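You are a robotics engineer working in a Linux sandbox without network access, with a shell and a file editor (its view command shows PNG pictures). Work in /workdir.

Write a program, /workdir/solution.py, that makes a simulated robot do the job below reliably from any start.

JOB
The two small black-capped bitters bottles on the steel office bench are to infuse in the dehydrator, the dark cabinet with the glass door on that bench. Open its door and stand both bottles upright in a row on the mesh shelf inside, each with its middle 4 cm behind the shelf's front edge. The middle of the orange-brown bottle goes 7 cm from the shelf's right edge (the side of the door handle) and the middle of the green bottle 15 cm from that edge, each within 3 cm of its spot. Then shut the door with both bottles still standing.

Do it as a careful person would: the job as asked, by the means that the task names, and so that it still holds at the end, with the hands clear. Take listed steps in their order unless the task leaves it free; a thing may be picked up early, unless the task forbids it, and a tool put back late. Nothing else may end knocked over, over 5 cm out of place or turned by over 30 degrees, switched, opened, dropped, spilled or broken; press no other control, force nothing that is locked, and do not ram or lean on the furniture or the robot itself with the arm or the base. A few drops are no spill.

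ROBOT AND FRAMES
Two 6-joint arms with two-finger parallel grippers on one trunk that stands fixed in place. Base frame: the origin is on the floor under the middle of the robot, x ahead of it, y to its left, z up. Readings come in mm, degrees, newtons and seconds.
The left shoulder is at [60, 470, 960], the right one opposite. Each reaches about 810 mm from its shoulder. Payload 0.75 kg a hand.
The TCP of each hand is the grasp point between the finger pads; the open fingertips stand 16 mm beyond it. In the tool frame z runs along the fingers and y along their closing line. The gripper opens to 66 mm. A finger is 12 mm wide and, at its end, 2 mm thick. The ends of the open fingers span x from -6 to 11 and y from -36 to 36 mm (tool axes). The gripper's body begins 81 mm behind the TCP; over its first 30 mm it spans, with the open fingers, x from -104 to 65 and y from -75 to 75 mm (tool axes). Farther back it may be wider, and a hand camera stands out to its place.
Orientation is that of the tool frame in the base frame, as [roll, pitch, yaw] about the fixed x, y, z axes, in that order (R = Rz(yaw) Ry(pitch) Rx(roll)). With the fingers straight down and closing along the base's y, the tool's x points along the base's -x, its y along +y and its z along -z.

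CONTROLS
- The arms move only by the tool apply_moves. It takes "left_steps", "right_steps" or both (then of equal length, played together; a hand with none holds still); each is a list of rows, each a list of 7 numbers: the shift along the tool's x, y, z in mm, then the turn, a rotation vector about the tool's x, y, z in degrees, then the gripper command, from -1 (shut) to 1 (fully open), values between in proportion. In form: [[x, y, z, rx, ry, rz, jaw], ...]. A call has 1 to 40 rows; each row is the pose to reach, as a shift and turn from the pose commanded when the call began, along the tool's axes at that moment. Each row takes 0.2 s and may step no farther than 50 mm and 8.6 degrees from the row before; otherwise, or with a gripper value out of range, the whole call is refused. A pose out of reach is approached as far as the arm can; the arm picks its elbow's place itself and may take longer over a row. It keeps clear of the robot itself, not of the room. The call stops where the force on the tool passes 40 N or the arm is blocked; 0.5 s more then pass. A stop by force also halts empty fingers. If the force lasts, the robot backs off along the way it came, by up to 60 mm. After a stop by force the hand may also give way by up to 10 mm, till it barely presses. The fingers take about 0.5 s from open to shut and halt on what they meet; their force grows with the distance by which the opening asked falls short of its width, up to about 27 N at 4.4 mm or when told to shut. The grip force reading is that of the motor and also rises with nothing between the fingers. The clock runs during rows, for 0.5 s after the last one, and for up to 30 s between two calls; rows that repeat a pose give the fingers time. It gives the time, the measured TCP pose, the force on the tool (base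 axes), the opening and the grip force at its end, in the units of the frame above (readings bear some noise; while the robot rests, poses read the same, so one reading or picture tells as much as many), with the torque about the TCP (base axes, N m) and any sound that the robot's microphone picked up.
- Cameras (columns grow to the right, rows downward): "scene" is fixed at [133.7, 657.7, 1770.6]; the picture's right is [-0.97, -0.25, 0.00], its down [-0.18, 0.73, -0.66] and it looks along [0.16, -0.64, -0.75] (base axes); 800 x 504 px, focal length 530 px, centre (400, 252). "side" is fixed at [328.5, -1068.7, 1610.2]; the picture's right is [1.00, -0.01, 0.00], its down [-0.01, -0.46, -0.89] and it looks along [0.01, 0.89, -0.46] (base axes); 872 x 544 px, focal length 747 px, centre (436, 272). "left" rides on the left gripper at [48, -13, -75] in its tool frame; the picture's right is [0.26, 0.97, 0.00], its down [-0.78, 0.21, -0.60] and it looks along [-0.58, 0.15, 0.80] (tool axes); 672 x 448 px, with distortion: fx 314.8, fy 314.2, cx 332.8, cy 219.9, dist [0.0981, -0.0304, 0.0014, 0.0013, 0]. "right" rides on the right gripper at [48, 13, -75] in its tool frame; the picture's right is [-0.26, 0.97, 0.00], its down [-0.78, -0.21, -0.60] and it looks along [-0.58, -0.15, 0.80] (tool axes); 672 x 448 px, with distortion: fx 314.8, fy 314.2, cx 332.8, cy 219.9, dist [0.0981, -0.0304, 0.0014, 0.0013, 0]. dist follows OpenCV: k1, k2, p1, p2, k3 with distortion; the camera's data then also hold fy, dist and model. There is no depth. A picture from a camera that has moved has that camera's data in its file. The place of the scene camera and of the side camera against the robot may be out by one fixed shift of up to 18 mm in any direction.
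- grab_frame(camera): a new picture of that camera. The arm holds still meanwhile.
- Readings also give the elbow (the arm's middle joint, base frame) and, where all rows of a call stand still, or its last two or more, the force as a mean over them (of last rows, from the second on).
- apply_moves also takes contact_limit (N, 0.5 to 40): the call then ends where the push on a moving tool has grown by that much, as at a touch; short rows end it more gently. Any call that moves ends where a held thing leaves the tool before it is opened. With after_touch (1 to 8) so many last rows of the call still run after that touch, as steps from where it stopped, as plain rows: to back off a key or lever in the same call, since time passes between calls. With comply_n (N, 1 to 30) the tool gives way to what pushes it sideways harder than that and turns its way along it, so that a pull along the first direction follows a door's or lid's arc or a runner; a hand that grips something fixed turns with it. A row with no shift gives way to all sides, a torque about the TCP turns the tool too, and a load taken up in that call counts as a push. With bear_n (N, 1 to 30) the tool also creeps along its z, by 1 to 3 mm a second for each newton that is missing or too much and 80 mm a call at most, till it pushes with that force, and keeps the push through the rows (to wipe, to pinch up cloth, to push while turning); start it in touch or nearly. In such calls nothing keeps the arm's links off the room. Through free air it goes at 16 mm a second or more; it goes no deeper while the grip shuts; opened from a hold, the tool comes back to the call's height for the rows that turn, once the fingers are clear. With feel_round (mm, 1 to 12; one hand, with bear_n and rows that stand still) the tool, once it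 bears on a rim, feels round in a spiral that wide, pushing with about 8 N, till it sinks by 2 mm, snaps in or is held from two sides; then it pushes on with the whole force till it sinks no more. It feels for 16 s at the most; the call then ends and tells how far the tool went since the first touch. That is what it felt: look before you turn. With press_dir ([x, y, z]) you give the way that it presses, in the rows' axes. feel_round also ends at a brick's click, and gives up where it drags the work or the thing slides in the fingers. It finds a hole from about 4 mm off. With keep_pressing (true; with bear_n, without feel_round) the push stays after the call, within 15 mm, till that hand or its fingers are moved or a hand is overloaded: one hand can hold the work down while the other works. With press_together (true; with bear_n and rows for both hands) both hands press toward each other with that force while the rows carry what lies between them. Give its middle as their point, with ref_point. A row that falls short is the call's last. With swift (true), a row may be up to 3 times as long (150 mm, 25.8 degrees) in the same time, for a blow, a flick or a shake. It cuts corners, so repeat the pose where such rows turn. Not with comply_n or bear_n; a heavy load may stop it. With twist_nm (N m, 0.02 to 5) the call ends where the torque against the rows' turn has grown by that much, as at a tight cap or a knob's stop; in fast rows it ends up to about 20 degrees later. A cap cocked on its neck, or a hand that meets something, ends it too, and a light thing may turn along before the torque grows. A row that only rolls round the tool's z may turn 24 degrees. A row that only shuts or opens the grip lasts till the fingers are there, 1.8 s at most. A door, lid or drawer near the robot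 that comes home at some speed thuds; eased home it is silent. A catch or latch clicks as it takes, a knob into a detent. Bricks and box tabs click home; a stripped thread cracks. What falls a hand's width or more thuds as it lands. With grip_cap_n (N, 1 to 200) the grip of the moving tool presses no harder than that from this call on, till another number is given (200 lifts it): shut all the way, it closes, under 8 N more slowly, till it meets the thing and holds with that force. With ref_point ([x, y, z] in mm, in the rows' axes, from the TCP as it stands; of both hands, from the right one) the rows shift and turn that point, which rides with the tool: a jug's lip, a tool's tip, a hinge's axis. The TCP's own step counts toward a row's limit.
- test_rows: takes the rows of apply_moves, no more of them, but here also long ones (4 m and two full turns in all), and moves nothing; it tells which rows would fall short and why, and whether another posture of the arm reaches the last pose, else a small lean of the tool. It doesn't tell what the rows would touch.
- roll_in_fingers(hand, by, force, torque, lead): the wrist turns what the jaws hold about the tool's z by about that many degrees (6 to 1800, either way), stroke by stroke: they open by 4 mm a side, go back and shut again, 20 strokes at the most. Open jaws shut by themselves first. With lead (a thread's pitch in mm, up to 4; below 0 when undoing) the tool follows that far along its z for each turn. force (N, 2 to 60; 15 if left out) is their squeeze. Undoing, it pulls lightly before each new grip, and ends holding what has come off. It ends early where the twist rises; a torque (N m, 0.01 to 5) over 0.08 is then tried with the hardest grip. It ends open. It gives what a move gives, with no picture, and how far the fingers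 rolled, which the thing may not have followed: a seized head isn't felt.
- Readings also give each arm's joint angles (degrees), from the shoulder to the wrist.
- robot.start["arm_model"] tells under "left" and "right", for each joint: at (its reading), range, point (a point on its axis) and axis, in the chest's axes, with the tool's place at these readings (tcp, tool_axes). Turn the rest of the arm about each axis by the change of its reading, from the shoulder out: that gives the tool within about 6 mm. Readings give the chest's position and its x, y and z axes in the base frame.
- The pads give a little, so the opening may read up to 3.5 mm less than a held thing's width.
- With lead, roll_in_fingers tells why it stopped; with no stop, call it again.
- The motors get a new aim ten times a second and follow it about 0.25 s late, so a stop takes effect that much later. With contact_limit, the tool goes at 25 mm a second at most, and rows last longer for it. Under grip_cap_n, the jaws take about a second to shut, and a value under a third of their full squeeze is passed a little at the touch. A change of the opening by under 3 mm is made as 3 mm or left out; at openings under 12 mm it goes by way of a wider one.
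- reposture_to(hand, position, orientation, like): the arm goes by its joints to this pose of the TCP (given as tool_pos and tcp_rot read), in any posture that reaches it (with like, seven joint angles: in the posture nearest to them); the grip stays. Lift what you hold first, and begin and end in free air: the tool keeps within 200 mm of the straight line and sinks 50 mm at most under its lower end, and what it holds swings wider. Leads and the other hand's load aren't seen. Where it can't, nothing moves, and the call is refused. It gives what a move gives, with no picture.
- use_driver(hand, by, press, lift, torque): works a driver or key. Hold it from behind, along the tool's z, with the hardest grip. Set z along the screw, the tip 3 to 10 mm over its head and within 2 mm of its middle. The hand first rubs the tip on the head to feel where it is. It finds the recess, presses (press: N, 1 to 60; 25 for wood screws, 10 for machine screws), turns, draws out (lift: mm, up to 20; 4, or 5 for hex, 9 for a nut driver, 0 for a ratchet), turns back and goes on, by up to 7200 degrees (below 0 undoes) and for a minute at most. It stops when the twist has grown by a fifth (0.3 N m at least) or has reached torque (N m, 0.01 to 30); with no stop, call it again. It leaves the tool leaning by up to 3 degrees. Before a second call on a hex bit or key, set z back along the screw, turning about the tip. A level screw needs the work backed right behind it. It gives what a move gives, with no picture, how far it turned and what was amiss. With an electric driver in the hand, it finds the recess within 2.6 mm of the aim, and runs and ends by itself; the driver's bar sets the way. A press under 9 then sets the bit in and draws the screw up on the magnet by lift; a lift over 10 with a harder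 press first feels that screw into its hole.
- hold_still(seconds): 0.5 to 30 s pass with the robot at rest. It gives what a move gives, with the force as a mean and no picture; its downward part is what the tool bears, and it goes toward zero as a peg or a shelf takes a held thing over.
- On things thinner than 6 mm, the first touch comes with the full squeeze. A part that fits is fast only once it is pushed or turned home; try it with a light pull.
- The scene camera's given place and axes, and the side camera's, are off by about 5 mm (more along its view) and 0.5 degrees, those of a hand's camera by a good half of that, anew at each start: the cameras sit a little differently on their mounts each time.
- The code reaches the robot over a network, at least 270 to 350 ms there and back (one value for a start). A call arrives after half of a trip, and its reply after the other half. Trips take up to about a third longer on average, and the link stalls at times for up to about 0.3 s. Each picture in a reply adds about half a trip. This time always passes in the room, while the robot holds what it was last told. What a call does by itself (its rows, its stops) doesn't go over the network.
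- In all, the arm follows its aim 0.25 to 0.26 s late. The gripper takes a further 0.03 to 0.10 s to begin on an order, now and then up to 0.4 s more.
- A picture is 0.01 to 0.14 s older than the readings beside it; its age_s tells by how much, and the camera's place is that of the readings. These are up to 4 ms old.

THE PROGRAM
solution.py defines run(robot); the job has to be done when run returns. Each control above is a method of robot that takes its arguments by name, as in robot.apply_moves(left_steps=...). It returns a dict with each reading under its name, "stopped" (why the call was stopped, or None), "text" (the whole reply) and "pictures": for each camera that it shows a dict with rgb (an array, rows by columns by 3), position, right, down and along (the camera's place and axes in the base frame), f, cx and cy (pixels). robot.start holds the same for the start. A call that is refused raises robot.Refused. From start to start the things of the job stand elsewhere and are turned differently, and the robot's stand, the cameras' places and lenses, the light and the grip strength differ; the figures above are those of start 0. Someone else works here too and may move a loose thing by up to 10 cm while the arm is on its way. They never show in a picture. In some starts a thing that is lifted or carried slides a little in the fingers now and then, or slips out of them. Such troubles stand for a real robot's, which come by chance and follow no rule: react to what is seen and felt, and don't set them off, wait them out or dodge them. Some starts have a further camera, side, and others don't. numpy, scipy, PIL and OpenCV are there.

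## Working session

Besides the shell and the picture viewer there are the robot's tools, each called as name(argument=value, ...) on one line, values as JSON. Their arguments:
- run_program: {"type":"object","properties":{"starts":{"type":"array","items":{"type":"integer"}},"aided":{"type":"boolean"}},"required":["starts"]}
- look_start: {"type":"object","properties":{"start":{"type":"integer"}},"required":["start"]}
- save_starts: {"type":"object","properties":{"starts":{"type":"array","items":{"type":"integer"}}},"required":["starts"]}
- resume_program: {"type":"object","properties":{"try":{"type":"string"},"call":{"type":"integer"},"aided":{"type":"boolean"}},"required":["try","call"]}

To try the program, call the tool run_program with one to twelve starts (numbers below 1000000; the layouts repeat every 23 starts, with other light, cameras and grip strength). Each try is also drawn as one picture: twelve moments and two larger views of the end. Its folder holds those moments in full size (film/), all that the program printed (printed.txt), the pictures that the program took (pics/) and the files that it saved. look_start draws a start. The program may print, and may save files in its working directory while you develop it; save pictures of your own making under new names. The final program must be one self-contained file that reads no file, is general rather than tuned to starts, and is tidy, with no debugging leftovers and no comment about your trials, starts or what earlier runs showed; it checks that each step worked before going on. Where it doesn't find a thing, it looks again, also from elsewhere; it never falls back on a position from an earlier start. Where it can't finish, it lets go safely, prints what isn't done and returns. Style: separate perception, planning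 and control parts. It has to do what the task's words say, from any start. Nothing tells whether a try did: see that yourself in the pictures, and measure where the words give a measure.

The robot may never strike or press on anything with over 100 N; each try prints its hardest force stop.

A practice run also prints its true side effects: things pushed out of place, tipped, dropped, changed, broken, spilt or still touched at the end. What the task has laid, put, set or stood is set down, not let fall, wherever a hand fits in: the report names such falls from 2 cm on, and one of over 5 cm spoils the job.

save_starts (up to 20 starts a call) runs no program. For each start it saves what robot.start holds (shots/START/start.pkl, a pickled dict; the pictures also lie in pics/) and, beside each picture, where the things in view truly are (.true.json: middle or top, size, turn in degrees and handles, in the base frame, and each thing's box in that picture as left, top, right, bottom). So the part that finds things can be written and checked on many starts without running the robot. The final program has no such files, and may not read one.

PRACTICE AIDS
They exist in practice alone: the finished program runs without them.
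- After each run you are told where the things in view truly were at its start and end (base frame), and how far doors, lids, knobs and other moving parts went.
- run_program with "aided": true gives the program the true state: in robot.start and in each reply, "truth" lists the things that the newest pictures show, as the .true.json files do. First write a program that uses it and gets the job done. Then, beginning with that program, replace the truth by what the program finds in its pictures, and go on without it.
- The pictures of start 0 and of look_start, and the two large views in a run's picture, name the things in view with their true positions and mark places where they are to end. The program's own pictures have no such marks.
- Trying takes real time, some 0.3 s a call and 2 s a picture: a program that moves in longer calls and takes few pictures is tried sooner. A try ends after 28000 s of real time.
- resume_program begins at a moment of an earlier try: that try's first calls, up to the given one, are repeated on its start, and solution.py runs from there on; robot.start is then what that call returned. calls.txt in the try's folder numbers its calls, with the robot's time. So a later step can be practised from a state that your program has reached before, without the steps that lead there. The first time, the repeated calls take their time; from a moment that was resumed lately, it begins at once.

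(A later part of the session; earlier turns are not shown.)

```bash
cd /workdir && ls && wc -l src/* && cat src/0_model.py
```

```text
__pycache__
ba.py
ba2.pkl
ba2.py
ba3.pkl
ba3.py
build.sh
cal.py
cal2.py
col.py
data.py
dev.py
exlib.py
fake.py
fing.py
kin0.py
lib0.py
meas1.py
mont.py
ov.py
pics
prog.py
rect.py
runs
shots
solution.py
src
start0
summ.py
t1.py
t2.py
t3.py
t4.py
t5.py
t6.py
t7.py
t8.py
tips.py
v
  282 src/0_model.py
  637 src/1_perception.py
  317 src/2_planning.py
  511 src/3_control.py
   72 src/9_debug.py
 1819 total
"""Stand the two bitters bottles on the dehydrator's shelf and shut its door.

The parts, in order: models (geometry, robot, dehydrator, bottle), perception,
planning, control, and the job itself. Lengths are in mm and angles in degrees.

Most of the work is done in the cabinet frame: its origin is the foot of the door's
hinge on the bench top, x points into the cabinet, y to the left and z up.
A "way" is a hand pose in that frame: [x, y, z, yaw, pitch], pitch positive downward.
"""
from copy import deepcopy
from dataclasses import dataclass, field, replace

import cv2
import numpy as np
from scipy.ndimage import map_coordinates
from scipy.spatial.transform import Rotation

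# ======================================================================================
# Models: geometry
# ======================================================================================

X, Y, Z = np.eye(3)


def rot(axis, angle):
    """Rotation matrices about the axis 0, 1 or 2, for any array of angles."""
    angle = np.radians(angle)
    i, j = (axis + 1) % 3, (axis + 2) % 3
    R = np.zeros(np.shape(angle) + (3, 3))
    R[..., axis, axis] = 1
    R[..., i, i] = R[..., j, j] = np.cos(angle)
    R[..., j, i] = np.sin(angle)
    R[..., i, j] = -np.sin(angle)
    return R


def pose(R, p):
    T = np.zeros(np.broadcast_shapes(np.shape(R)[:-2], np.shape(p)[:-1]) + (4, 4))
    T[..., :3, :3], T[..., :3, 3], T[..., 3, 3] = R, p, 1
    return T


def inverse(T):
    R = np.swapaxes(T[..., :3, :3], -1, -2)
    return pose(R, -(R @ T[..., :3, 3:])[..., 0])


def transform(T, points):
    """Points (n, 3) under one pose or under each of many."""
    return points @ np.swapaxes(T[..., :3, :3], -1, -2) + T[..., None, :3, 3]


def nudge(six):
    """The pose that a shift and a rotation vector stand for."""
    return pose(Rotation.from_rotvec(six[3:], degrees=True).as_matrix(), six[:3])


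def shift_and_turn(T):
    """The shift and the rotation vector of a pose."""
    turn = Rotation.from_matrix(T[..., :3, :3]).as_rotvec(degrees=True)
    return np.concatenate([T[..., :3, 3], turn], -1)


def length(v):
    return np.sqrt((v * v).sum(-1))


def unit(v):
    return v / np.maximum(length(v), 1e-9)[..., None]


def ramp(value, low, high):
    return np.clip((value - low) / (high - low), 0, 1)


def grid(*axes):
    """All combinations of the given values, one to a row."""
    return np.stack(np.meshgrid(*axes, indexing="ij"), -1).reshape(-1, len(axes)).astype(float)


def way_pose(way):
    way = np.asarray(way, float)
    return pose(rot(2, way[..., 3]) @ rot(1, 90 + way[..., 4]), way[..., :3])


def way_of(T):
    """The way nearest to a hand pose."""
    yaw = np.degrees(np.arctan2(-T[0, 1], T[1, 1]))
    ahead = rot(2, -yaw) @ T[:3, 2]
    return np.array([*T[:3, 3], yaw, np.degrees(np.arctan2(-ahead[2], ahead[0]))])


def moved(way, ahead=0.0, up=0.0, along=0.0):
    """A way shifted level ahead, straight up, and along the fingers."""
    way = np.array(way, float)
    way[..., :3] += ahead * rot(2, way[..., 3])[..., 0] + up * Z + along * way_pose(way)[..., :3, 2]
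    return way


# ======================================================================================
# Models: robot
# ======================================================================================

SIDES = ("right", "left")
SHOULDER = {"right": np.array([60.0, -470, 960]), "left": np.array([60.0, 470, 960])}
UPPER_ARM = np.array([59.55, 0, 300])
FOREARM = 300.0
HAND = 199.75
FULL_OPENING = 66.0
JOINT_LOW = np.array([-170.0, -100, 20, -174, 10, -174])
JOINT_HIGH = np.array([170.0, 69, 166, 174, 125, 174])


def joints_of(reading, side):
    """The six joint angles, with the same sense of turning for both arms."""
    q = np.delete(np.array(reading[f"{side}_joint angles"], float), 2)
    return q if side == "right" else q * [-1, 1, 1, -1, 1, -1]


def tool_of(reading, side):
    R = Rotation.from_euler("xyz", reading[f"{side}_tcp_rot"], degrees=True).as_matrix()
    return pose(R, reading[f"{side}_tool_pos"])


def links(q, side):
    """The poses of upper arm, forearm and tool in the base frame."""
    upper = rot(2, q[..., 0]) @ rot(1, q[..., 1])
    fore = upper @ rot(1, q[..., 2]) @ rot(2, q[..., 3])
    tool = fore @ rot(1, q[..., 4]) @ rot(2, q[..., 5])
    elbow = SHOULDER[side] + upper @ UPPER_ARM
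    tip = elbow + FOREARM * fore[..., 2] + HAND * tool[..., 2]
    return pose(upper, SHOULDER[side]), pose(fore, elbow), pose(tool, tip)


def forward(q, side):
    return links(q, side)[2]


def solve_joints(T, side):
    """Joint angles for tool poses, elbow up; out of reach, the arm is taken as stretched."""
    wrist = T[..., :3, 3] - HAND * T[..., :3, 2] - SHOULDER[side]
    upper, kink = length(UPPER_ARM), np.arctan2(UPPER_ARM[0], UPPER_ARM[2])
    bend = np.arccos(np.clip((length(wrist) ** 2 - upper ** 2 - FOREARM ** 2) / (2 * upper * FOREARM), -1, 1))
    lean = np.arctan2(length(wrist[..., :2]), wrist[..., 2])
    lean = lean - np.arctan2(FOREARM * np.sin(bend), upper + FOREARM * np.cos(bend))
    arm = np.degrees([np.arctan2(wrist[..., 1], wrist[..., 0]), lean - kink, bend + kink])
    M = np.swapaxes(rot(2, arm[0]) @ rot(1, arm[1] + arm[2]), -1, -2) @ T[..., :3, :3]
    hand = np.degrees([np.arctan2(M[..., 1, 2], M[..., 0, 2]), np.arccos(np.clip(M[..., 2, 2], -1, 1)),
                       np.arctan2(M[..., 2, 1], -M[..., 2, 0])])
    return np.stack([*arm, *hand], -1)


def finger_balls(opening):
    """Balls (x, y, z, radius) that fill the two fingers, in the tool frame."""
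    balls = []
    for z in (14.5, 8, 0, -9, -20, -32, -45):
        part = (16 - z) / 61
        radius = 1.5 + 9.5 * part
        for x in np.linspace(-6 - 14 * part + radius, 11 + 12 * part - radius, 3):
            balls += [[x, s * (opening / 2 + radius), z, radius] for s in (1, -1)]
    balls += [[x, s * (opening / 2 + 17), -66, 16] for x in (-9, 11) for s in (1, -1)]
    return np.array(balls)


def hand_balls(side, opening):
    """Fingers, rail, motor, bracket and camera, in the tool frame."""
    camera_y = 13 if side == "right" else -13
    body = [[x, y, -96, 15] for x in (-10, 10) for y in (-62, -40, -14, 14, 40, 62)]
    body += [[0, 0, z, r] for z, r in ((-125, 34), (-160, 34), (-200, 42))]
    body += [[-84, 0, -116, 25], [-84, 0, -138, 25], [-52, 0, -130, 25]]
    body += [[34, camera_y, -95, 10], [53, camera_y, -84, 15]]
    return np.vstack([finger_balls(opening), body])


UPPER_BALLS = np.array([[0, 0, z, 28] for z in (110, 155, 200, 245)] + [[0, 0, 290, 36]], float)
FORE_BALLS = np.array([[0, 0, z, r] for z, r in ((0, 44), (45, 42), (90, 30), (130, 28), (170, 28),
                                                 (205, 36), (250, 40))], float)


def arm_balls(q, side, opening):
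    """Centres (base frame) and radii of balls that cover an arm."""
    parts = (UPPER_BALLS, FORE_BALLS, hand_balls(side, opening))
    centres = [transform(T, balls[:, :3]) for T, balls in zip(links(q, side), parts)]
    return np.concatenate(centres, -2), np.concatenate([balls[:, 3] for balls in parts])


# ======================================================================================
# Models: dehydrator and bottles
# ======================================================================================

BENCH_HEIGHT = 900.0
BENCH_FRONT, BENCH_RIGHT = -185.0, -465.0
MIDDLE = -166.0
SHELF_HEIGHT, SHELF_FRONT, SHELF_RIGHT = 60.0, 25.0, -316.0
RIM_TOP, TAB_TOP, CEILING = 73.0, 91.5, 260.0
DOOR_WIDTH = 334.0
HANDLE, HANDLE_RADIUS = np.array([-34.0, -306, 0]), 5.2

# Boxes are given as [lowest corner, highest corner].
CABINET_BOXES = np.array([
    [[1, -335.4, CEILING], [410, 3.4, 329]],            # hood with the control panel
    [[12, -335, 0], [410, -326, CEILING]],              # right wall
    [[12, -6, 0], [410, 3, CEILING]],                   # left wall
    [[12, -335, 0], [410, 3, 31]],                      # floor
    [[335, -335, 0], [410, 3, CEILING]],                # back wall
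    [[15, -205.5, 61], [29, -126.5, TAB_TOP]],          # the shelf's pull tab
    [[26.8, -311, 60], [31, -21, RIM_TOP]],             # its front rim
    [[26.8, -316, 60], [325, -307, RIM_TOP]],           # its right rim
], float)
KEEP_OUT_BOXES = np.array([
    [[-7, -280, 281], [1, -252, 309]],                  # the DRY key
    [[-130, 30, 0], [500, 1500, 220]],                  # the things left of the cabinet
    [[480, -2000, 0], [600, 2000, 1000]],               # the wall behind it
], float)
DOOR_BOX = np.array([[0, -DOOR_WIDTH, 12], [8, 2.5, 258]], float)
HANDLE_BOXES = np.array([
    [[-39, -311, 85], [-29, -301, 188]],
    [[-34, -311, 180], [0, -301, 190]],
    [[-34, -311, 80], [0, -301, 90]],
], float)

COLOURS = ("orange", "green")
SPOT = {"orange": np.array([SHELF_FRONT + 40, SHELF_RIGHT + 70, SHELF_HEIGHT]),
        "green": np.array([SHELF_FRONT + 40, SHELF_RIGHT + 150, SHELF_HEIGHT])}
SPOT_TOLERANCE = 30.0
BODY_RADIUS, SHOULDER_FOOT = 34.0, 92.0
CAP_RADIUS, CAP_FOOT, CAP_TOP = 15.7, 114.0, 145.0


def door_pose(angle):
    return pose(rot(2, -np.asarray(angle, float)), np.zeros(3))


def box_distance(points, box):
    beyond = np.maximum(box[0] - points, points - box[1])
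    return length(np.maximum(beyond, 0)) + np.minimum(beyond.max(-1), 0)


@dataclass
class Bottle:
    """A bottle: the middle of its base, and the direction from there to its cap."""
    foot: np.ndarray
    axis: np.ndarray = field(default_factory=Z.copy)

    @property
    def upright(self):
        return self.axis[2] > 0.95

    @property
    def on_shelf(self):
        return self.foot[0] > SHELF_FRONT and -326 < self.foot[1] < -6 and self.foot[2] > SHELF_HEIGHT - 15

    def at(self, height):
        return self.foot + np.multiply.outer(height, self.axis)

    def under(self, T):
        return Bottle(transform(T, self.foot[None])[0], T[:3, :3] @ self.axis)

    def ring(self, height, radius, count):
        first = unit(np.cross(self.axis, X if abs(self.axis[0]) < 0.7 else Y))
        turn = np.linspace(0, 2 * np.pi, count, endpoint=False)[:, None]
        return self.at(height) + radius * (np.cos(turn) * first + np.sin(turn) * np.cross(self.axis, first))

    def balls(self):
        """Balls (x, y, z, radius) that fill the bottle."""
        core = np.c_[self.at(np.array([34.0, 56, 78, 116, 129])), [BODY_RADIUS] * 3 + [CAP_RADIUS] * 2]
        base = np.c_[self.ring(4, BODY_RADIUS - 4, 16), np.full(16, 4)]
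        top = np.c_[self.ring(CAP_TOP - 3, CAP_RADIUS - 3, 6), np.full(6, 3)]
        return np.vstack([core, base, top])

    def distance(self, points):
        height = (points - self.foot) @ self.axis
        radial = length(points - self.at(height))

        def drum(radius, low, high):
            out = np.stack([radial - radius, np.maximum(low - height, height - high)], -1)
            return length(np.maximum(out, 0)) + np.minimum(out.max(-1), 0)

        slope = unit(np.array([CAP_FOOT - SHOULDER_FOOT, BODY_RADIUS - CAP_RADIUS]))
        shoulder = (radial - BODY_RADIUS) * slope[0] + (height - SHOULDER_FOOT) * slope[1]
        body = np.maximum(drum(BODY_RADIUS, 0, CAP_FOOT), shoulder)
        return np.minimum(body, drum(CAP_RADIUS, CAP_FOOT, CAP_TOP))
```

```bash
cd /workdir && cat src/1_perception.py
```

```text
# ======================================================================================
# Perception: pictures
# ======================================================================================

SHADE, BRIGHTEST = 0, 1
LAYER = {"orange": 2, "green": 3}


def white_balance(rgb):
    """Channel gains that make the mostly grey room come out grey."""
    rgb = rgb.reshape(-1, 3).astype(float)
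    mean = rgb.mean(1)
    usable = (mean > 50) & (mean < 230)
    if usable.sum() < 1000:
        return np.ones(3)
    return 1 / np.median(rgb[usable] / mean[usable, None], axis=0)


class View:
    """One picture. Calibration.place sets where its camera is in the cabinet frame."""

    def __init__(self, camera, picture, reading, gains):
        self.camera = camera
        self.joints = {side: joints_of(reading, side) for side in SIDES}
        self.openings = {side: reading[f"{side}_grip_width"] for side in SIDES}
        axes = np.array([picture["right"], picture["down"], picture["along"]], float).T
        self.given = pose(Rotation.from_matrix(axes).as_matrix(), picture["position"])
        self.focal = np.array([picture["f"], picture.get("fy", picture["f"])], float)
        self.centre = np.array([picture["cx"], picture["cy"]], float)
        self.dist = np.array(picture.get("dist", np.zeros(5)), float)
        self.pose, self.zoom, self.robot_depth = None, 1.0, None

        rgb = (picture["rgb"] * gains).astype(np.float32)
        self.size = np.array(rgb.shape[1::-1])
        red, green, blue = np.moveaxis(rgb, -1, 0)
        layers = [np.sqrt(rgb.mean(2) + 4), np.sqrt(rgb.max(2) + 4),
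                  (red - green) / 12, (2 * green - red - blue) / 12]
        self.layers = np.array([cv2.GaussianBlur(layer, (0, 0), 0.8) for layer in layers])
        smooth = cv2.GaussianBlur(rgb, (0, 0), 1.2)
        redness, yellowness = np.moveaxis(-np.diff(np.log(smooth + 6), axis=2), -1, 0)
        self.tint = {"orange": ramp(redness, 0.25, 0.5) * ramp(yellowness, 0.05, 0.25),
                     "green": ramp(yellowness, 0.25, 0.5) * ramp(redness, 0.1, -0.02)}
        self.black = ramp(smooth.max(2), 95, 60) * (1 - self.tint["orange"] - self.tint["green"])

    @property
    def eye(self):
        return self.pose[:3, 3]

    def pixels(self, local, zoom=None):
        """Pixels of points in the camera's frame; points out of its sight land far outside."""
        depth = np.maximum(local[..., 2], 1.0)
        x, y = local[..., 0] / depth, local[..., 1] / depth
        r = x * x + y * y
        unseen = (r > 2.5) | (local[..., 2] < 5)
        if self.dist.any():
            k1, k2, p1, p2, k3 = self.dist
            gain = 1 + r * (k1 + r * (k2 + r * k3))
            x, y = (x * gain + 2 * p1 * x * y + p2 * (r + 2 * x * x),
                    y * gain + 2 * p2 * x * y + p1 * (r + 2 * y * y))
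        uv = np.stack([x, y], -1) * self.focal * (zoom or self.zoom) + self.centre
        return np.where(unseen[..., None], -1000.0, uv)

    def project(self, points):
        return self.pixels((points - self.eye) @ self.pose[:3, :3])

    def inside(self, uv):
        return ((uv > 3) & (uv < self.size - 4)).all(-1)

    def index(self, uv, step=1):
        """Row and column of pixels, in a picture that is smaller by the given step."""
        uv = (np.clip(uv + 0.5, 0, self.size - 1) / step).astype(int)
        return uv[..., 1], uv[..., 0]

    def cover_with(self, centres, radii):
        """Note how far the camera sees before it meets one of these balls (the robot's arms)."""
        columns, rows = (np.arange(0, n, 4) + 1.5 for n in self.size)
        matrix = np.diag([*self.focal, 1.0])
        matrix[:2, 2] = self.centre
        flat = cv2.undistortPoints(grid(rows, columns)[:, None, ::-1].copy(), matrix, self.dist)[:, 0]
        local = (centres - self.eye) @ self.pose[:3, :3]
        keep = length(local) > radii + 3
        along = unit(np.c_[flat, np.ones(len(flat))]) @ local[keep].T
        hit = (along > 0) & (length(local[keep]) ** 2 - along ** 2 < radii[keep] ** 2)
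        self.robot_depth = np.where(hit, along, np.inf).min(1).reshape(len(rows), len(columns))

    def in_sight(self, points):
        """Whether points lie in the picture and in front of the robot's arms."""
        uv = self.project(points)
        return self.inside(uv) & (length(points - self.eye) < self.robot_depth[self.index(uv, 4)])


def behind_box(eye, points, box):
    ray = eye - points + 1e-6
    first, second = (box[0] + 1.5 - points) / ray, (box[1] - 1.5 - points) / ray
    near, far = np.minimum(first, second).max(-1), np.maximum(first, second).min(-1)
    return (near < far) & (far > 0) & (near < 1)


def hidden(eye, points, door, bottles):
    """Whether the cabinet, its door or one of these bottles lies between the points and the eye.

    With door None the cabinet's place is not known yet, and nothing counts as hidden.
    """
    if door is None:
        return np.zeros(len(points), bool)
    turn = rot(2, -door)
    result = behind_box(eye @ turn, points @ turn, DOOR_BOX)
    for box in CABINET_BOXES:
        result |= behind_box(eye, points, box)
    ray = eye - points
    for ball in (ball for bottle in bottles for ball in bottle.balls()):
        part = np.clip(((ball[:3] - points) * ray).sum(-1) / (ray * ray).sum(-1), 0, 1)
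        result |= length(points + part[..., None] * ray - ball[:3]) < ball[3] + 3
    return result


# ======================================================================================
# Perception: outlines and their match with a picture
# ======================================================================================

@dataclass
class Outline:
    """Sample points on edges that a picture should show."""
    point: np.ndarray
    tangent: np.ndarray
    rise: np.ndarray        # toward the side where the layer is brighter; zero if unknown
    layer: np.ndarray
    faces: np.ndarray       # normals of the two faces that meet at the edge
    on_door: np.ndarray

    def __len__(self):
        return len(self.point)

    def __getitem__(self, chosen):
        return Outline(*(column[chosen] for column in vars(self).values()))

    @staticmethod
    def joined(parts):
        return Outline(*map(np.concatenate, zip(*(vars(part).values() for part in parts))))

    @staticmethod
    def of(point, tangent, rise=(0, 0, 0), layer=SHADE, faces=(-X, -X), on_door=False):
        n = len(point)
        return Outline(point, np.broadcast_to(tangent, (n, 3)), np.broadcast_to(rise, (n, 3)),
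                       np.full(n, layer), np.broadcast_to(faces, (n, 2, 3)), np.full(n, on_door))

    @staticmethod
    def line(start, end, count, **kind):
        start, end = np.array(start, float), np.array(end, float)
        part = (np.arange(count)[:, None] + 0.5) / count
        return Outline.of(start + part * (end - start), unit(end - start), **kind)

    def turned(self, angle):
        """The outline with its samples on the door opened further by this angle."""
        turn = rot(2, -angle * self.on_door)
        point, tangent, rise = ((turn @ v[..., None])[..., 0] for v in (self.point, self.tangent, self.rise))
        return replace(self, point=point, tangent=tangent, rise=rise, faces=self.faces @ np.swapaxes(turn, 1, 2))

    def facing(self, eye):
        """For each sample and both its faces, the cosine between normal and line of sight."""
        return (self.faces * unit(eye[..., None, :] - self.point)[..., None, :]).sum(-1)

    def in_picture(self, view):
        """Pixels, normals and expected signs of the brightness step."""
        uv = view.project(self.point)
        tangent = view.project(self.point + 0.5 * self.tangent) - uv
        normal = unit(np.c_[-tangent[:, 1], tangent[:, 0]])
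        return uv, normal, np.sign(((view.project(self.point + 0.5 * self.rise) - uv) * normal).sum(1))


def housing_outline():
    """The cabinet's outer edges, with the display and the key on its panel."""
    line = Outline.line
    right, left, top, back = -335.4, 3.4, 328.5, 410
    parts = [line([1, right + 6, top], [1, left - 6, top], 24, faces=(-X, Z)),
             line([back, right + 6, top], [back, left - 6, top], 16, faces=(X, Z)),
             line([1, right + 9, 260.8], [1, left - 9, 260.8], 30, rise=Z),
             line([1, -60.2, 308.5], [1, -169.9, 308.5], 14, rise=Z),
             line([1, -60.2, 283], [1, -169.9, 283], 14, rise=-Z),
             line([1, -60.2, 285], [1, -60.2, 306.5], 5, rise=Y),
             line([1, -169.9, 285], [1, -169.9, 306.5], 5, rise=-Y)]
    for y, out in ((right, -Y), (left, Y)):
        parts += [line([8, y, top], [back - 8, y, top], 20, faces=(out, Z)),
                  line([8, y, 260.8], [back - 8, y, 260.8], 16, faces=(out, out)),
                  line([20, y, 0.5], [back - 20, y, 0.5], 12, faces=(out, out)),
                  line([1, y, 266], [1, y, 325], 7, faces=(-X, out)),
                  line([back, y, 30], [back, y, 325], 10, faces=(X, out))]
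    radial = rot(0, np.arange(0, 360, 20)) @ Y
    parts.append(Outline.of([-4.5, -266, 295] + 13.6 * radial, np.cross(X, radial), -radial, LAYER["orange"]))
    return Outline.joined(parts)


def interior_outline():
    """What the open door lays bare: sill, walls, the shelf's rim and tab, and the fan."""
    line = Outline.line
    parts = [line([12.2, -316, 31.1], [12.2, -16, 31.1], 26, rise=-Z),
             line([15, -201, TAB_TOP], [15, -131, TAB_TOP], 8),
             line([15, -201, 61.2], [15, -131, 61.2], 8, rise=Z)]
    for side in (1, -1):
        wall, near, far = MIDDLE + side * np.array([159.8, 50, 135])
        parts += [line([12.2, wall, 45], [12.2, wall, 250], 20, rise=side * Y),
                  line([26.8, near, 73.1], [26.8, far, 73.1], 10, rise=-Z),
                  line([26.8, near, 62], [26.8, far, 62], 10, rise=Z)]
    for arm in rot(0, np.arange(0, 360, 90)) @ Y:
        for out in (np.cross(X, arm), -np.cross(X, arm)):
            edge = np.array([331.9, MIDDLE, 170]) + 13.9 * out
            parts.append(line(edge + 18 * arm, edge + 55 * arm, 3, rise=-out))
    return Outline.joined(parts)


def door_outline(eye, angle):
    """The edges of the door and of its handle against what lies behind them."""
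    parts = []
    for x, face in ((1.5, -X), (7.5, X)):
        for start, end, out in (([x, -333.5, 20], [x, -333.5, 250], -Y), ([x, 2.5, 20], [x, 2.5, 250], Y),
                                ([x, -10, 12.2], [x, -325, 12.2], -Z), ([x, -10, 258], [x, -325, 258], Z)):
            if angle > 10 or out[2] <= 0:
                parts.append(Outline.line(start, end, 20, faces=(face, out), on_door=True))
    sheet = Outline.joined(parts).turned(angle)
    parts = [sheet[sheet.facing(eye).prod(1) < 0]]
    toward = unit((eye @ rot(2, -angle) - HANDLE) * [1, 1, 0])
    for out in (np.cross(toward, Z), np.cross(Z, toward)):
        edge = HANDLE + HANDLE_RADIUS * out
        bar = Outline.line(edge + 98 * Z, edge + 170 * Z, 8, rise=-out, faces=(toward, toward), on_door=True)
        parts.append(bar.turned(angle))
    return Outline.joined(parts)


HOUSING, INTERIOR = housing_outline(), interior_outline()
CAP_PROFILE = ((112.3, 15.85), (144.1, 15.85), (145, 15))
LIQUID_PROFILE = ((62, 30.8), (93, 30.8), (97.5, 27.7))


def silhouette(bottle, profile, eye, count):
    """Points, tangents and outward directions round a convex part of a bottle, given as (height, radius)."""
    rings = np.vstack([bottle.ring(height, radius, 48) for height, radius in profile])
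    middle = rings.mean(0)
    sight = unit(middle - eye)
    across = unit(np.cross(sight, bottle.axis))
    flat = (rings - eye) @ np.c_[across, np.cross(sight, across)] / ((rings - eye) @ sight)[:, None]
    hull = rings[cv2.convexHull(flat.astype(np.float32), returnPoints=False)[:, 0]]
    hull = np.vstack([hull, hull[:1]])
    run = np.r_[0, np.cumsum(length(np.diff(hull, axis=0)))]
    marks = np.linspace(0, run[-1], count, endpoint=False)
    point, further = (np.stack([np.interp(marks + d, run, v) for v in hull.T], 1) for d in (0, 0.5))
    return point, unit(further - point), unit(point - middle)


def bottle_outline(bottle, colour, eye):
    """The edges of the black cap, and of the liquid above the label."""
    cap = Outline.of(*silhouette(bottle, CAP_PROFILE, eye, 48), BRIGHTEST)
    point, tangent, outward = silhouette(bottle, LIQUID_PROFILE, eye, 64)
    liquid = Outline.of(point, tangent, -outward, LAYER[colour])
    shown = (point - bottle.foot) @ bottle.axis > LIQUID_PROFILE[0][0] + 2
    for height in (118, 136):
        shown &= length(np.cross(bottle.at(height) - eye, unit(point - eye))) > CAP_RADIUS + 2
    return Outline.joined([cap, liquid[shown]])


def match_edges(view, outline, reach):
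    """For each sample the pixel of the best edge along its normal, the normal, and whether there is one."""
    uv, normal, sign = outline.in_picture(view)
    offsets = np.arange(-reach - 1, reach + 1.01, 0.25)
    probes = uv[:, None] + normal[:, None] * offsets[:, None]
    layer = np.broadcast_to(outline.layer[:, None], probes.shape[:2])
    values = map_coordinates(view.layers, [layer, probes[..., 1], probes[..., 0]], order=1, mode="nearest")
    step, offsets = values[:, 4:] - values[:, :-4], offsets[2:-2]
    step = np.where(sign[:, None] == 0, np.abs(step), step * sign[:, None])
    peak = np.zeros(step.shape, bool)
    peak[:, 1:-1] = (step[:, 1:-1] >= step[:, :-2]) & (step[:, 1:-1] > step[:, 2:]) & (step[:, 1:-1] > 0.2)
    best = np.argmax(peak * np.sqrt(np.abs(step)) * np.exp(-0.7 * (offsets / reach) ** 2), 1)
    return uv + normal * offsets[best, None], normal, peak.any(1) & view.inside(uv)


def agreement(view, outline):
    """The share of an outline's samples that lie on edges of the picture."""
    if not len(outline):
        return 0.0
    target, normal, found = match_edges(view, outline, 2.5)
    miss = ((view.project(outline.point) - target) * normal).sum(1)
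    return (found * np.exp(-(miss / 1.3) ** 2)).sum() / (len(outline) + 8)


def edge_scores(view, outline, shifted, blur):
    """How well the outline lies on the picture's edges, for each of many guesses of its pixels."""
    _, normal, sign = outline.in_picture(view)
    smooth = np.array([cv2.GaussianBlur(layer, (0, 0), blur) for layer in view.layers])
    down, right = np.gradient(smooth * blur, axis=(1, 2))
    at = (outline.layer, *view.index(shifted))
    step = right[at] * normal[:, 0] + down[at] * normal[:, 1]
    step = np.where(sign == 0, 0.7 * np.abs(step), step * sign)
    return (np.tanh(step / 0.6) * view.inside(shifted)).sum(-1)


def slopes(function, at, step=0.01):
    """The function's value, and its derivatives along a further, last axis."""
    value = function(at)
    return value, np.stack([(function(at + step * e) - value) / step for e in np.eye(len(at))], -1)


def starting_points(view, outline, uv, jacobian, spread, count):
    """A few distinct guesses of the unknowns that put the outline near edges, by random search."""
< truncated lines 305-327 >
    def pixels(unknowns):
        points = lay(unknowns).point
        return view.project(points)

    uv, jacobian = slopes(pixels, np.zeros(count))
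    jacobian = jacobian * (np.abs(jacobian).max((1, 2)) < 2000)[:, None, None]
    spread = np.median(length(jacobian.reshape(len(uv), -1)))
    starts = np.zeros((1, count))
    if spread > 1.5:
        starts = starting_points(view, lay(starts[0]), uv, jacobian, spread, tries)

    results = []
    for unknowns in starts:
        for reach in (5, 3.5, 2.5, 2, 2) if spread > 4 else (4, 2.5, 2):
            target, normal, found = match_edges(view, lay(unknowns), reach)
            miss, slope = slopes(lambda u: ((pixels(u) - target) * normal).sum(1), unknowns)
            found &= np.abs(slope).max(1) < 2000
            miss, slope, step = miss[found], slope[found], np.zeros(count)
            for _ in range(4):
                weight = 1 / (1 + ((miss + slope @ step) / (reach / 3.5)) ** 2) / noise ** 2
                information = np.eye(count) + slope.T @ (slope * weight[:, None])
                step = -np.linalg.solve(information, unknowns + slope.T @ (weight * miss))
            unknowns = unknowns + step
        agreeing = np.exp(-(miss + slope @ step) ** 2).sum()
        results.append((agreeing - 0.5 * unknowns @ unknowns, unknowns, information, agreeing))
    _, unknowns, information, agreeing = max(results, key=lambda result: result[0])
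    lay(unknowns)
    return unknowns, information, agreeing


# ======================================================================================
# Perception: the cabinet, and the errors of joints and cameras
# ======================================================================================

class Calibration:
    """A Kalman filter for the cabinet's place, the door's angle, and the errors of joints and cameras."""

    PLACE, DOOR = np.arange(4), 4
    JOINTS = {"right": np.arange(5, 11), "left": np.arange(11, 17)}
    CAMERA = {name: np.arange(17 + 7 * k, 24 + 7 * k) for k, name in enumerate(SIDES + ("scene", "side"))}
    JOINT_DRIFT = np.array([0.05, 0.08, 0.08, 0.2, 0.2, 0.15])

    def __init__(self, x, y, yaw, doubt=18.0):
        self.state = np.zeros(45)
        self.state[self.PLACE] = x, y, BENCH_HEIGHT, yaw
        joints = [0.6, 0.8, 0.8, 2.8, 2.5, 1.5]
        on_hand, fixed = [2.2] * 3 + [0.35] * 3 + [0.012], [10] * 3 + [0.45] * 3 + [0.012]
        self.covariance = np.diag(np.square([doubt, doubt, 1, 2.5, 0.2] + 2 * joints + 2 * on_hand + 2 * fixed))

    @property
    def door(self):
        return float(self.state[self.DOOR])

    def cabinet(self, state=None):
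        """The cabinet frame in the base frame."""
        place = (self.state if state is None else state)[self.PLACE]
        return pose(rot(2, place[3]), place[:3])

    def offsets(self, side):
        """What has to be added to an arm's joint readings."""
        return self.state[self.JOINTS[side]]

    def hand(self, side, joints):
        """The true pose of a hand in the cabinet frame."""
        return inverse(self.cabinet()) @ forward(joints + self.offsets(side), side)

    def arm(self, side, joints, opening):
        """Balls that cover an arm, in the cabinet frame."""
        centres, radii = arm_balls(joints + self.offsets(side), side, opening)
        return transform(inverse(self.cabinet()), centres), radii

    def expect_door(self, angle, doubt):
        self.state[self.DOOR] = angle
        self.covariance[self.DOOR], self.covariance[:, self.DOOR] = 0, 0
        self.covariance[self.DOOR, self.DOOR] = doubt ** 2

    def loosen(self, side, factor=1.0):
        """Allow for the change of the joints' errors with posture and load."""
        joints = self.JOINTS[side]
        self.covariance[joints, joints] += (factor * self.JOINT_DRIFT) ** 2

    def place(self, view, state=None):
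        state = self.state if state is None else state
        T, errors = view.given, state[self.CAMERA[view.camera]]
        if view.camera in SIDES:
            q = view.joints[view.camera]
            read, true = forward(np.array([q, q + state[self.JOINTS[view.camera]]]), view.camera)
            T = true @ inverse(read) @ T
        view.pose, view.zoom = inverse(self.cabinet(state)) @ T @ nudge(errors[:6]), 1 + errors[6]

    def prepare(self, view):
        """Place a view and mark what the arms hide in it."""
        self.place(view)
        centres, radii = [], []
        for side in SIDES:
            balls = self.arm(side, view.joints[side], view.openings[side])
            centres.append(balls[0])
            radii.append(balls[1] + (3 if side == view.camera else 8))
        view.cover_with(np.vstack(centres), np.concatenate(radii))

    def expected_outline(self, view, bottles):
        """The cabinet's edges that a view should show."""
        parts = [HOUSING, door_outline(view.eye, self.door)] + [INTERIOR] * (self.door > 30)
        outline = Outline.joined(parts)
        shown = (outline.facing(view.eye).max(1) > 0.12) | outline.on_door
        shown &= view.in_sight(outline.point) & ~hidden(view.eye, outline.point, self.door, bottles)
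        return outline[shown]

    def door_agreement(self, view, bottles):
        """How well the part of the door that moves the most matches a view."""
        outline = self.expected_outline(view, bottles)
        return agreement(view, outline[outline.on_door & (length(outline.point[:, :2]) > 100)])

    def find_door(self, view, bottles):
        """Fit the door's angle in a view: near the expected one, else anywhere. Tells if it worked."""
        trial = deepcopy(self)
        trial.expect_door(self.door, 3)
        if not trial.absorb(view, bottles) or trial.door_agreement(view, bottles) < 0.4:
            def merit(angle):
                trial.state[self.DOOR] = angle
                return trial.door_agreement(view, bottles)

            trial.expect_door(max(np.arange(0, 105.1, 0.5), key=merit), 1)
            if not trial.absorb(view, bottles) or trial.door_agreement(view, bottles) < 0.5:
                return False
        self.expect_door(trial.door, 0.4)
        return True

    def absorb(self, view, bottles=(), tries=5):
        """Learn from the cabinet's edges in a view. Returns how many samples agree; 0 if it fails."""
        self.prepare(view)
        outline = self.expected_outline(view, bottles)
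        if len(outline) < 30:
            return 0
        used = np.r_[self.PLACE, self.DOOR, self.CAMERA[view.camera], self.JOINTS.get(view.camera, [])].astype(int)
        root = np.linalg.cholesky(self.covariance[np.ix_(used, used)])
        gain = np.linalg.solve(root, self.covariance[used]).T

        def lay(unknowns):
            state = self.state + gain @ unknowns
            self.place(view, state)
            return outline.turned(state[self.DOOR] - self.door)

        noise = 1.5 if view.camera in SIDES else 3.0
        unknowns, information, agreeing = fit_outline(view, outline, lay, len(used), noise, tries)
        good = agreeing > max(22, 0.4 * len(outline)) and unknowns @ unknowns < 45
        if good:
            self.state = self.state + gain @ unknowns
            self.covariance = self.covariance - gain @ (np.eye(len(used)) - np.linalg.inv(information)) @ gain.T
        self.prepare(view)
        return agreeing if good else 0


# ======================================================================================
# Perception: bottles
# ======================================================================================

# Probes on a bottle's outline as seen from the side: (height, distance from the axis).
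ON_LIQUID = np.vstack([grid([68, 78, 88], [-23, 0, 23]), grid([99], [-14, 14])])
OFF_LIQUID = np.vstack([grid([55, 85], [-43, 43]), grid([150], [-22, 22])])
ON_CAP = grid([125, 138], [-10, 0, 10])


def likeness(view, colour, feet, axes):
    """From 0 to 1: how much the colours in a view look like this bottle in each of many poses."""
    across = unit(np.cross(axes, view.eye - feet - 90 * axes))

    def mean(layer, probes, unseen):
        points = feet[:, None] + probes[:, :1] * axes[:, None] + probes[:, 1:] * across[:, None]
        seen = view.in_sight(points)
        return ((layer[view.index(view.project(points))] * seen).sum(1) + unseen) / (seen.sum(1) + 1)

    tint = view.tint[colour]
    liquid = mean(tint, ON_LIQUID, 0.2) - mean(tint, OFF_LIQUID, 0.2)
    return np.maximum(liquid, 0) * mean(view.black, ON_CAP, 0.4)


def track_bottle(view, colour, bottle, doubt, door, others=(), sway=0.0):
    """Fit a bottle's outline from a guess. doubt is in mm along x, y and z, sway in degrees.

    Returns the bottle and the share of its visible outline that agrees with the picture.
    """
    outline = bottle_outline(bottle, colour, view.eye)
    outline = outline[view.in_sight(outline.point) & ~hidden(view.eye, outline.point, door, others)]
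    if len(outline) < 14:
        return bottle, 0.0
    pivot = pose(np.eye(3), bottle.at(130))
    scale = np.r_[doubt, np.full(3, sway)]

    def motion(unknowns):
        return pivot @ nudge(unknowns * scale) @ inverse(pivot)

    def lay(unknowns):
        return replace(outline, point=transform(motion(unknowns), outline.point))

    unknowns, _, agreeing = fit_outline(view, outline, lay, 6, 1.0, 3)
    return bottle.under(motion(unknowns)), agreeing / (len(outline) + 4)


def on_bench(points, slack):
    """Whether points lie over the free part of the bench, in front of the cabinet or to its right."""
    x, y = points[..., 0], points[..., 1]
    within = (x > BENCH_FRONT - slack) & (x < 400) & (y > BENCH_RIGHT - slack) & (y < 50)
    return within & ((x < slack - 20) | (y < slack - 355))


def resting_poses(lying):
    """Feet and axes of the ways in which a bottle may stand, or lie, on the bench or on the shelf."""
    step = 10 if lying else 6
    bench = grid(np.arange(-250, 400, step), np.arange(-550, 100, step), [0])
    bench = bench[on_bench(bench, slack=10)]
    shelf = grid(np.arange(40, 290, step), np.arange(-290, -40, step), [SHELF_HEIGHT])
    places = np.vstack([bench, shelf])
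    if not lying:
        return places, np.tile(Z, (len(places), 1))
    axes = rot(2, np.arange(0, 360, 15)) @ X
    feet = places[:, None] + BODY_RADIUS * Z - 60 * axes
    return feet.reshape(-1, 3), np.tile(axes, (len(places), 1))


def find_bottle(view, colour, poses, door=None, others=()):
    """Search a placed view for a bottle near one of these poses. Returns the bottle, or None."""
    feet, axes = poses
    middles = feet + 80 * axes
    near = cv2.dilate(view.tint[colour], np.ones((15, 15)))
    keep = view.inside(view.project(middles)) & (near[view.index(view.project(middles))] > 0.5)
    keep[keep] = ~hidden(view.eye, middles[keep] + 30 * axes[keep], door, ())
    feet, axes = feet[keep], axes[keep]
    scores, best, best_merit = likeness(view, colour, feet, axes), None, 0.17
    for _ in range(4):
        if not len(scores) or scores.max() < 0.22:
            break
        k = scores.argmax()
        bottle = Bottle(feet[k], axes[k])
        for doubt in (5, 2):
            bottle, share = track_bottle(view, colour, bottle, [doubt, doubt, 0.5], door, others,
                                         sway=0 if bottle.upright else doubt)
        alike = likeness(view, colour, bottle.foot[None], bottle.axis[None])[0]
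        if share > 0.4 and share * alike > best_merit:
            best, best_merit = bottle, share * alike
        scores[length(feet + 130 * axes - feet[k] - 130 * axes[k]) < 12] = 0
    return best


# ======================================================================================
# Perception: first search for the cabinet
# ======================================================================================

def edge_maps(view):
    """For twelve directions, at half size: how near a straight edge across that direction is."""
    down, right = np.gradient(view.layers[SHADE])
    maps = []
    for angle in np.arange(12) * np.pi / 12:
        across = np.abs(right * np.cos(angle) + down * np.sin(angle))
        along = np.abs(down * np.cos(angle) - right * np.sin(angle))
        edges = cv2.GaussianBlur(ramp(across - 2.5 * along, 0.03, 0.25).astype(np.float32), (0, 0), 1.5)
        near = cv2.GaussianBlur(cv2.dilate(edges, np.ones((7, 7)))[::2, ::2], (0, 0), 1.2)
        maps.append(near - cv2.blur(near, (31, 31)))
    return np.array(maps)


def bottles_in_base(views):
    """The feet, in the base frame, of the standing bottles that the fixed cameras show."""
    calibration, feet = Calibration(0, 0, 0), {}
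    places = grid(np.arange(150, 900, 6), np.arange(-800, 700, 6), [0])
    for view in views:
        calibration.prepare(view)
        for colour in COLOURS:
            bottle = find_bottle(view, colour, (places, np.tile(Z, (len(places), 1))))
            if bottle:
                feet.setdefault(colour, bottle.foot + BENCH_HEIGHT * Z)
    return np.array(list(feet.values())).reshape(-1, 3)


def cabinet_guesses(views, count):
    """The likeliest places (x, y, yaw) of the cabinet: by its edges, and with the bottles on its bench."""
    outline = HOUSING[HOUSING.layer == SHADE][::3]
    maps, feet = [edge_maps(view) for view in views], bottles_in_base(views)
    spots = grid(np.arange(320, 800, 12), np.arange(-450, 650, 12), [BENCH_HEIGHT])
    places, scores = [], []
    for yaw in np.arange(-66, 67, 3):
        cabinets = pose(rot(2, yaw), spots)
        score = np.zeros(len(spots))
        for view, edges in zip(views, maps):
            T = inverse(view.given) @ cabinets
            uv = view.pixels(transform(T, outline.point))
            tangent = view.pixels(transform(T, outline.point + outline.tangent)) - uv
            direction = np.round(np.arctan2(tangent[..., 0], -tangent[..., 1]) / np.pi * 12).astype(int) % 12
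            shown = view.inside(uv) & (outline.facing(inverse(T)[:, :3, 3]).max(-1) > 0.1)
            score += (edges[(direction, *view.index(uv, 2))] * shown).sum(1)
        places.append(np.c_[spots[:, :2], np.full(len(spots), yaw)])
        scores.append(score * 1.3 ** on_bench(transform(inverse(cabinets), feet), slack=10).sum(1))
    places, scores, best = np.vstack(places), np.concatenate(scores), []
    for _ in range(count):
        best.append(places[scores.argmax()])
        scores[length((places - best[-1]) / [35, 35, 10]) < 1] = -np.inf
    return best


def find_cabinet(views):
    """Distinct places (x, y, yaw) of the cabinet that explain the fixed cameras' views, the best first."""
    found, places = [], []
    for guess in cabinet_guesses(views, 6):
        calibration = Calibration(*guess, doubt=30.0)
        support = sum(calibration.absorb(view, tries=3) for view in views)
        found.append((support, calibration.state[[0, 1, 3]]))
    for _, place in sorted(found, key=lambda pair: -pair[0]):
        if all(length((place - other) / [35, 35, 8]) > 1 for other in places):
            places.append(place)
    return places
```

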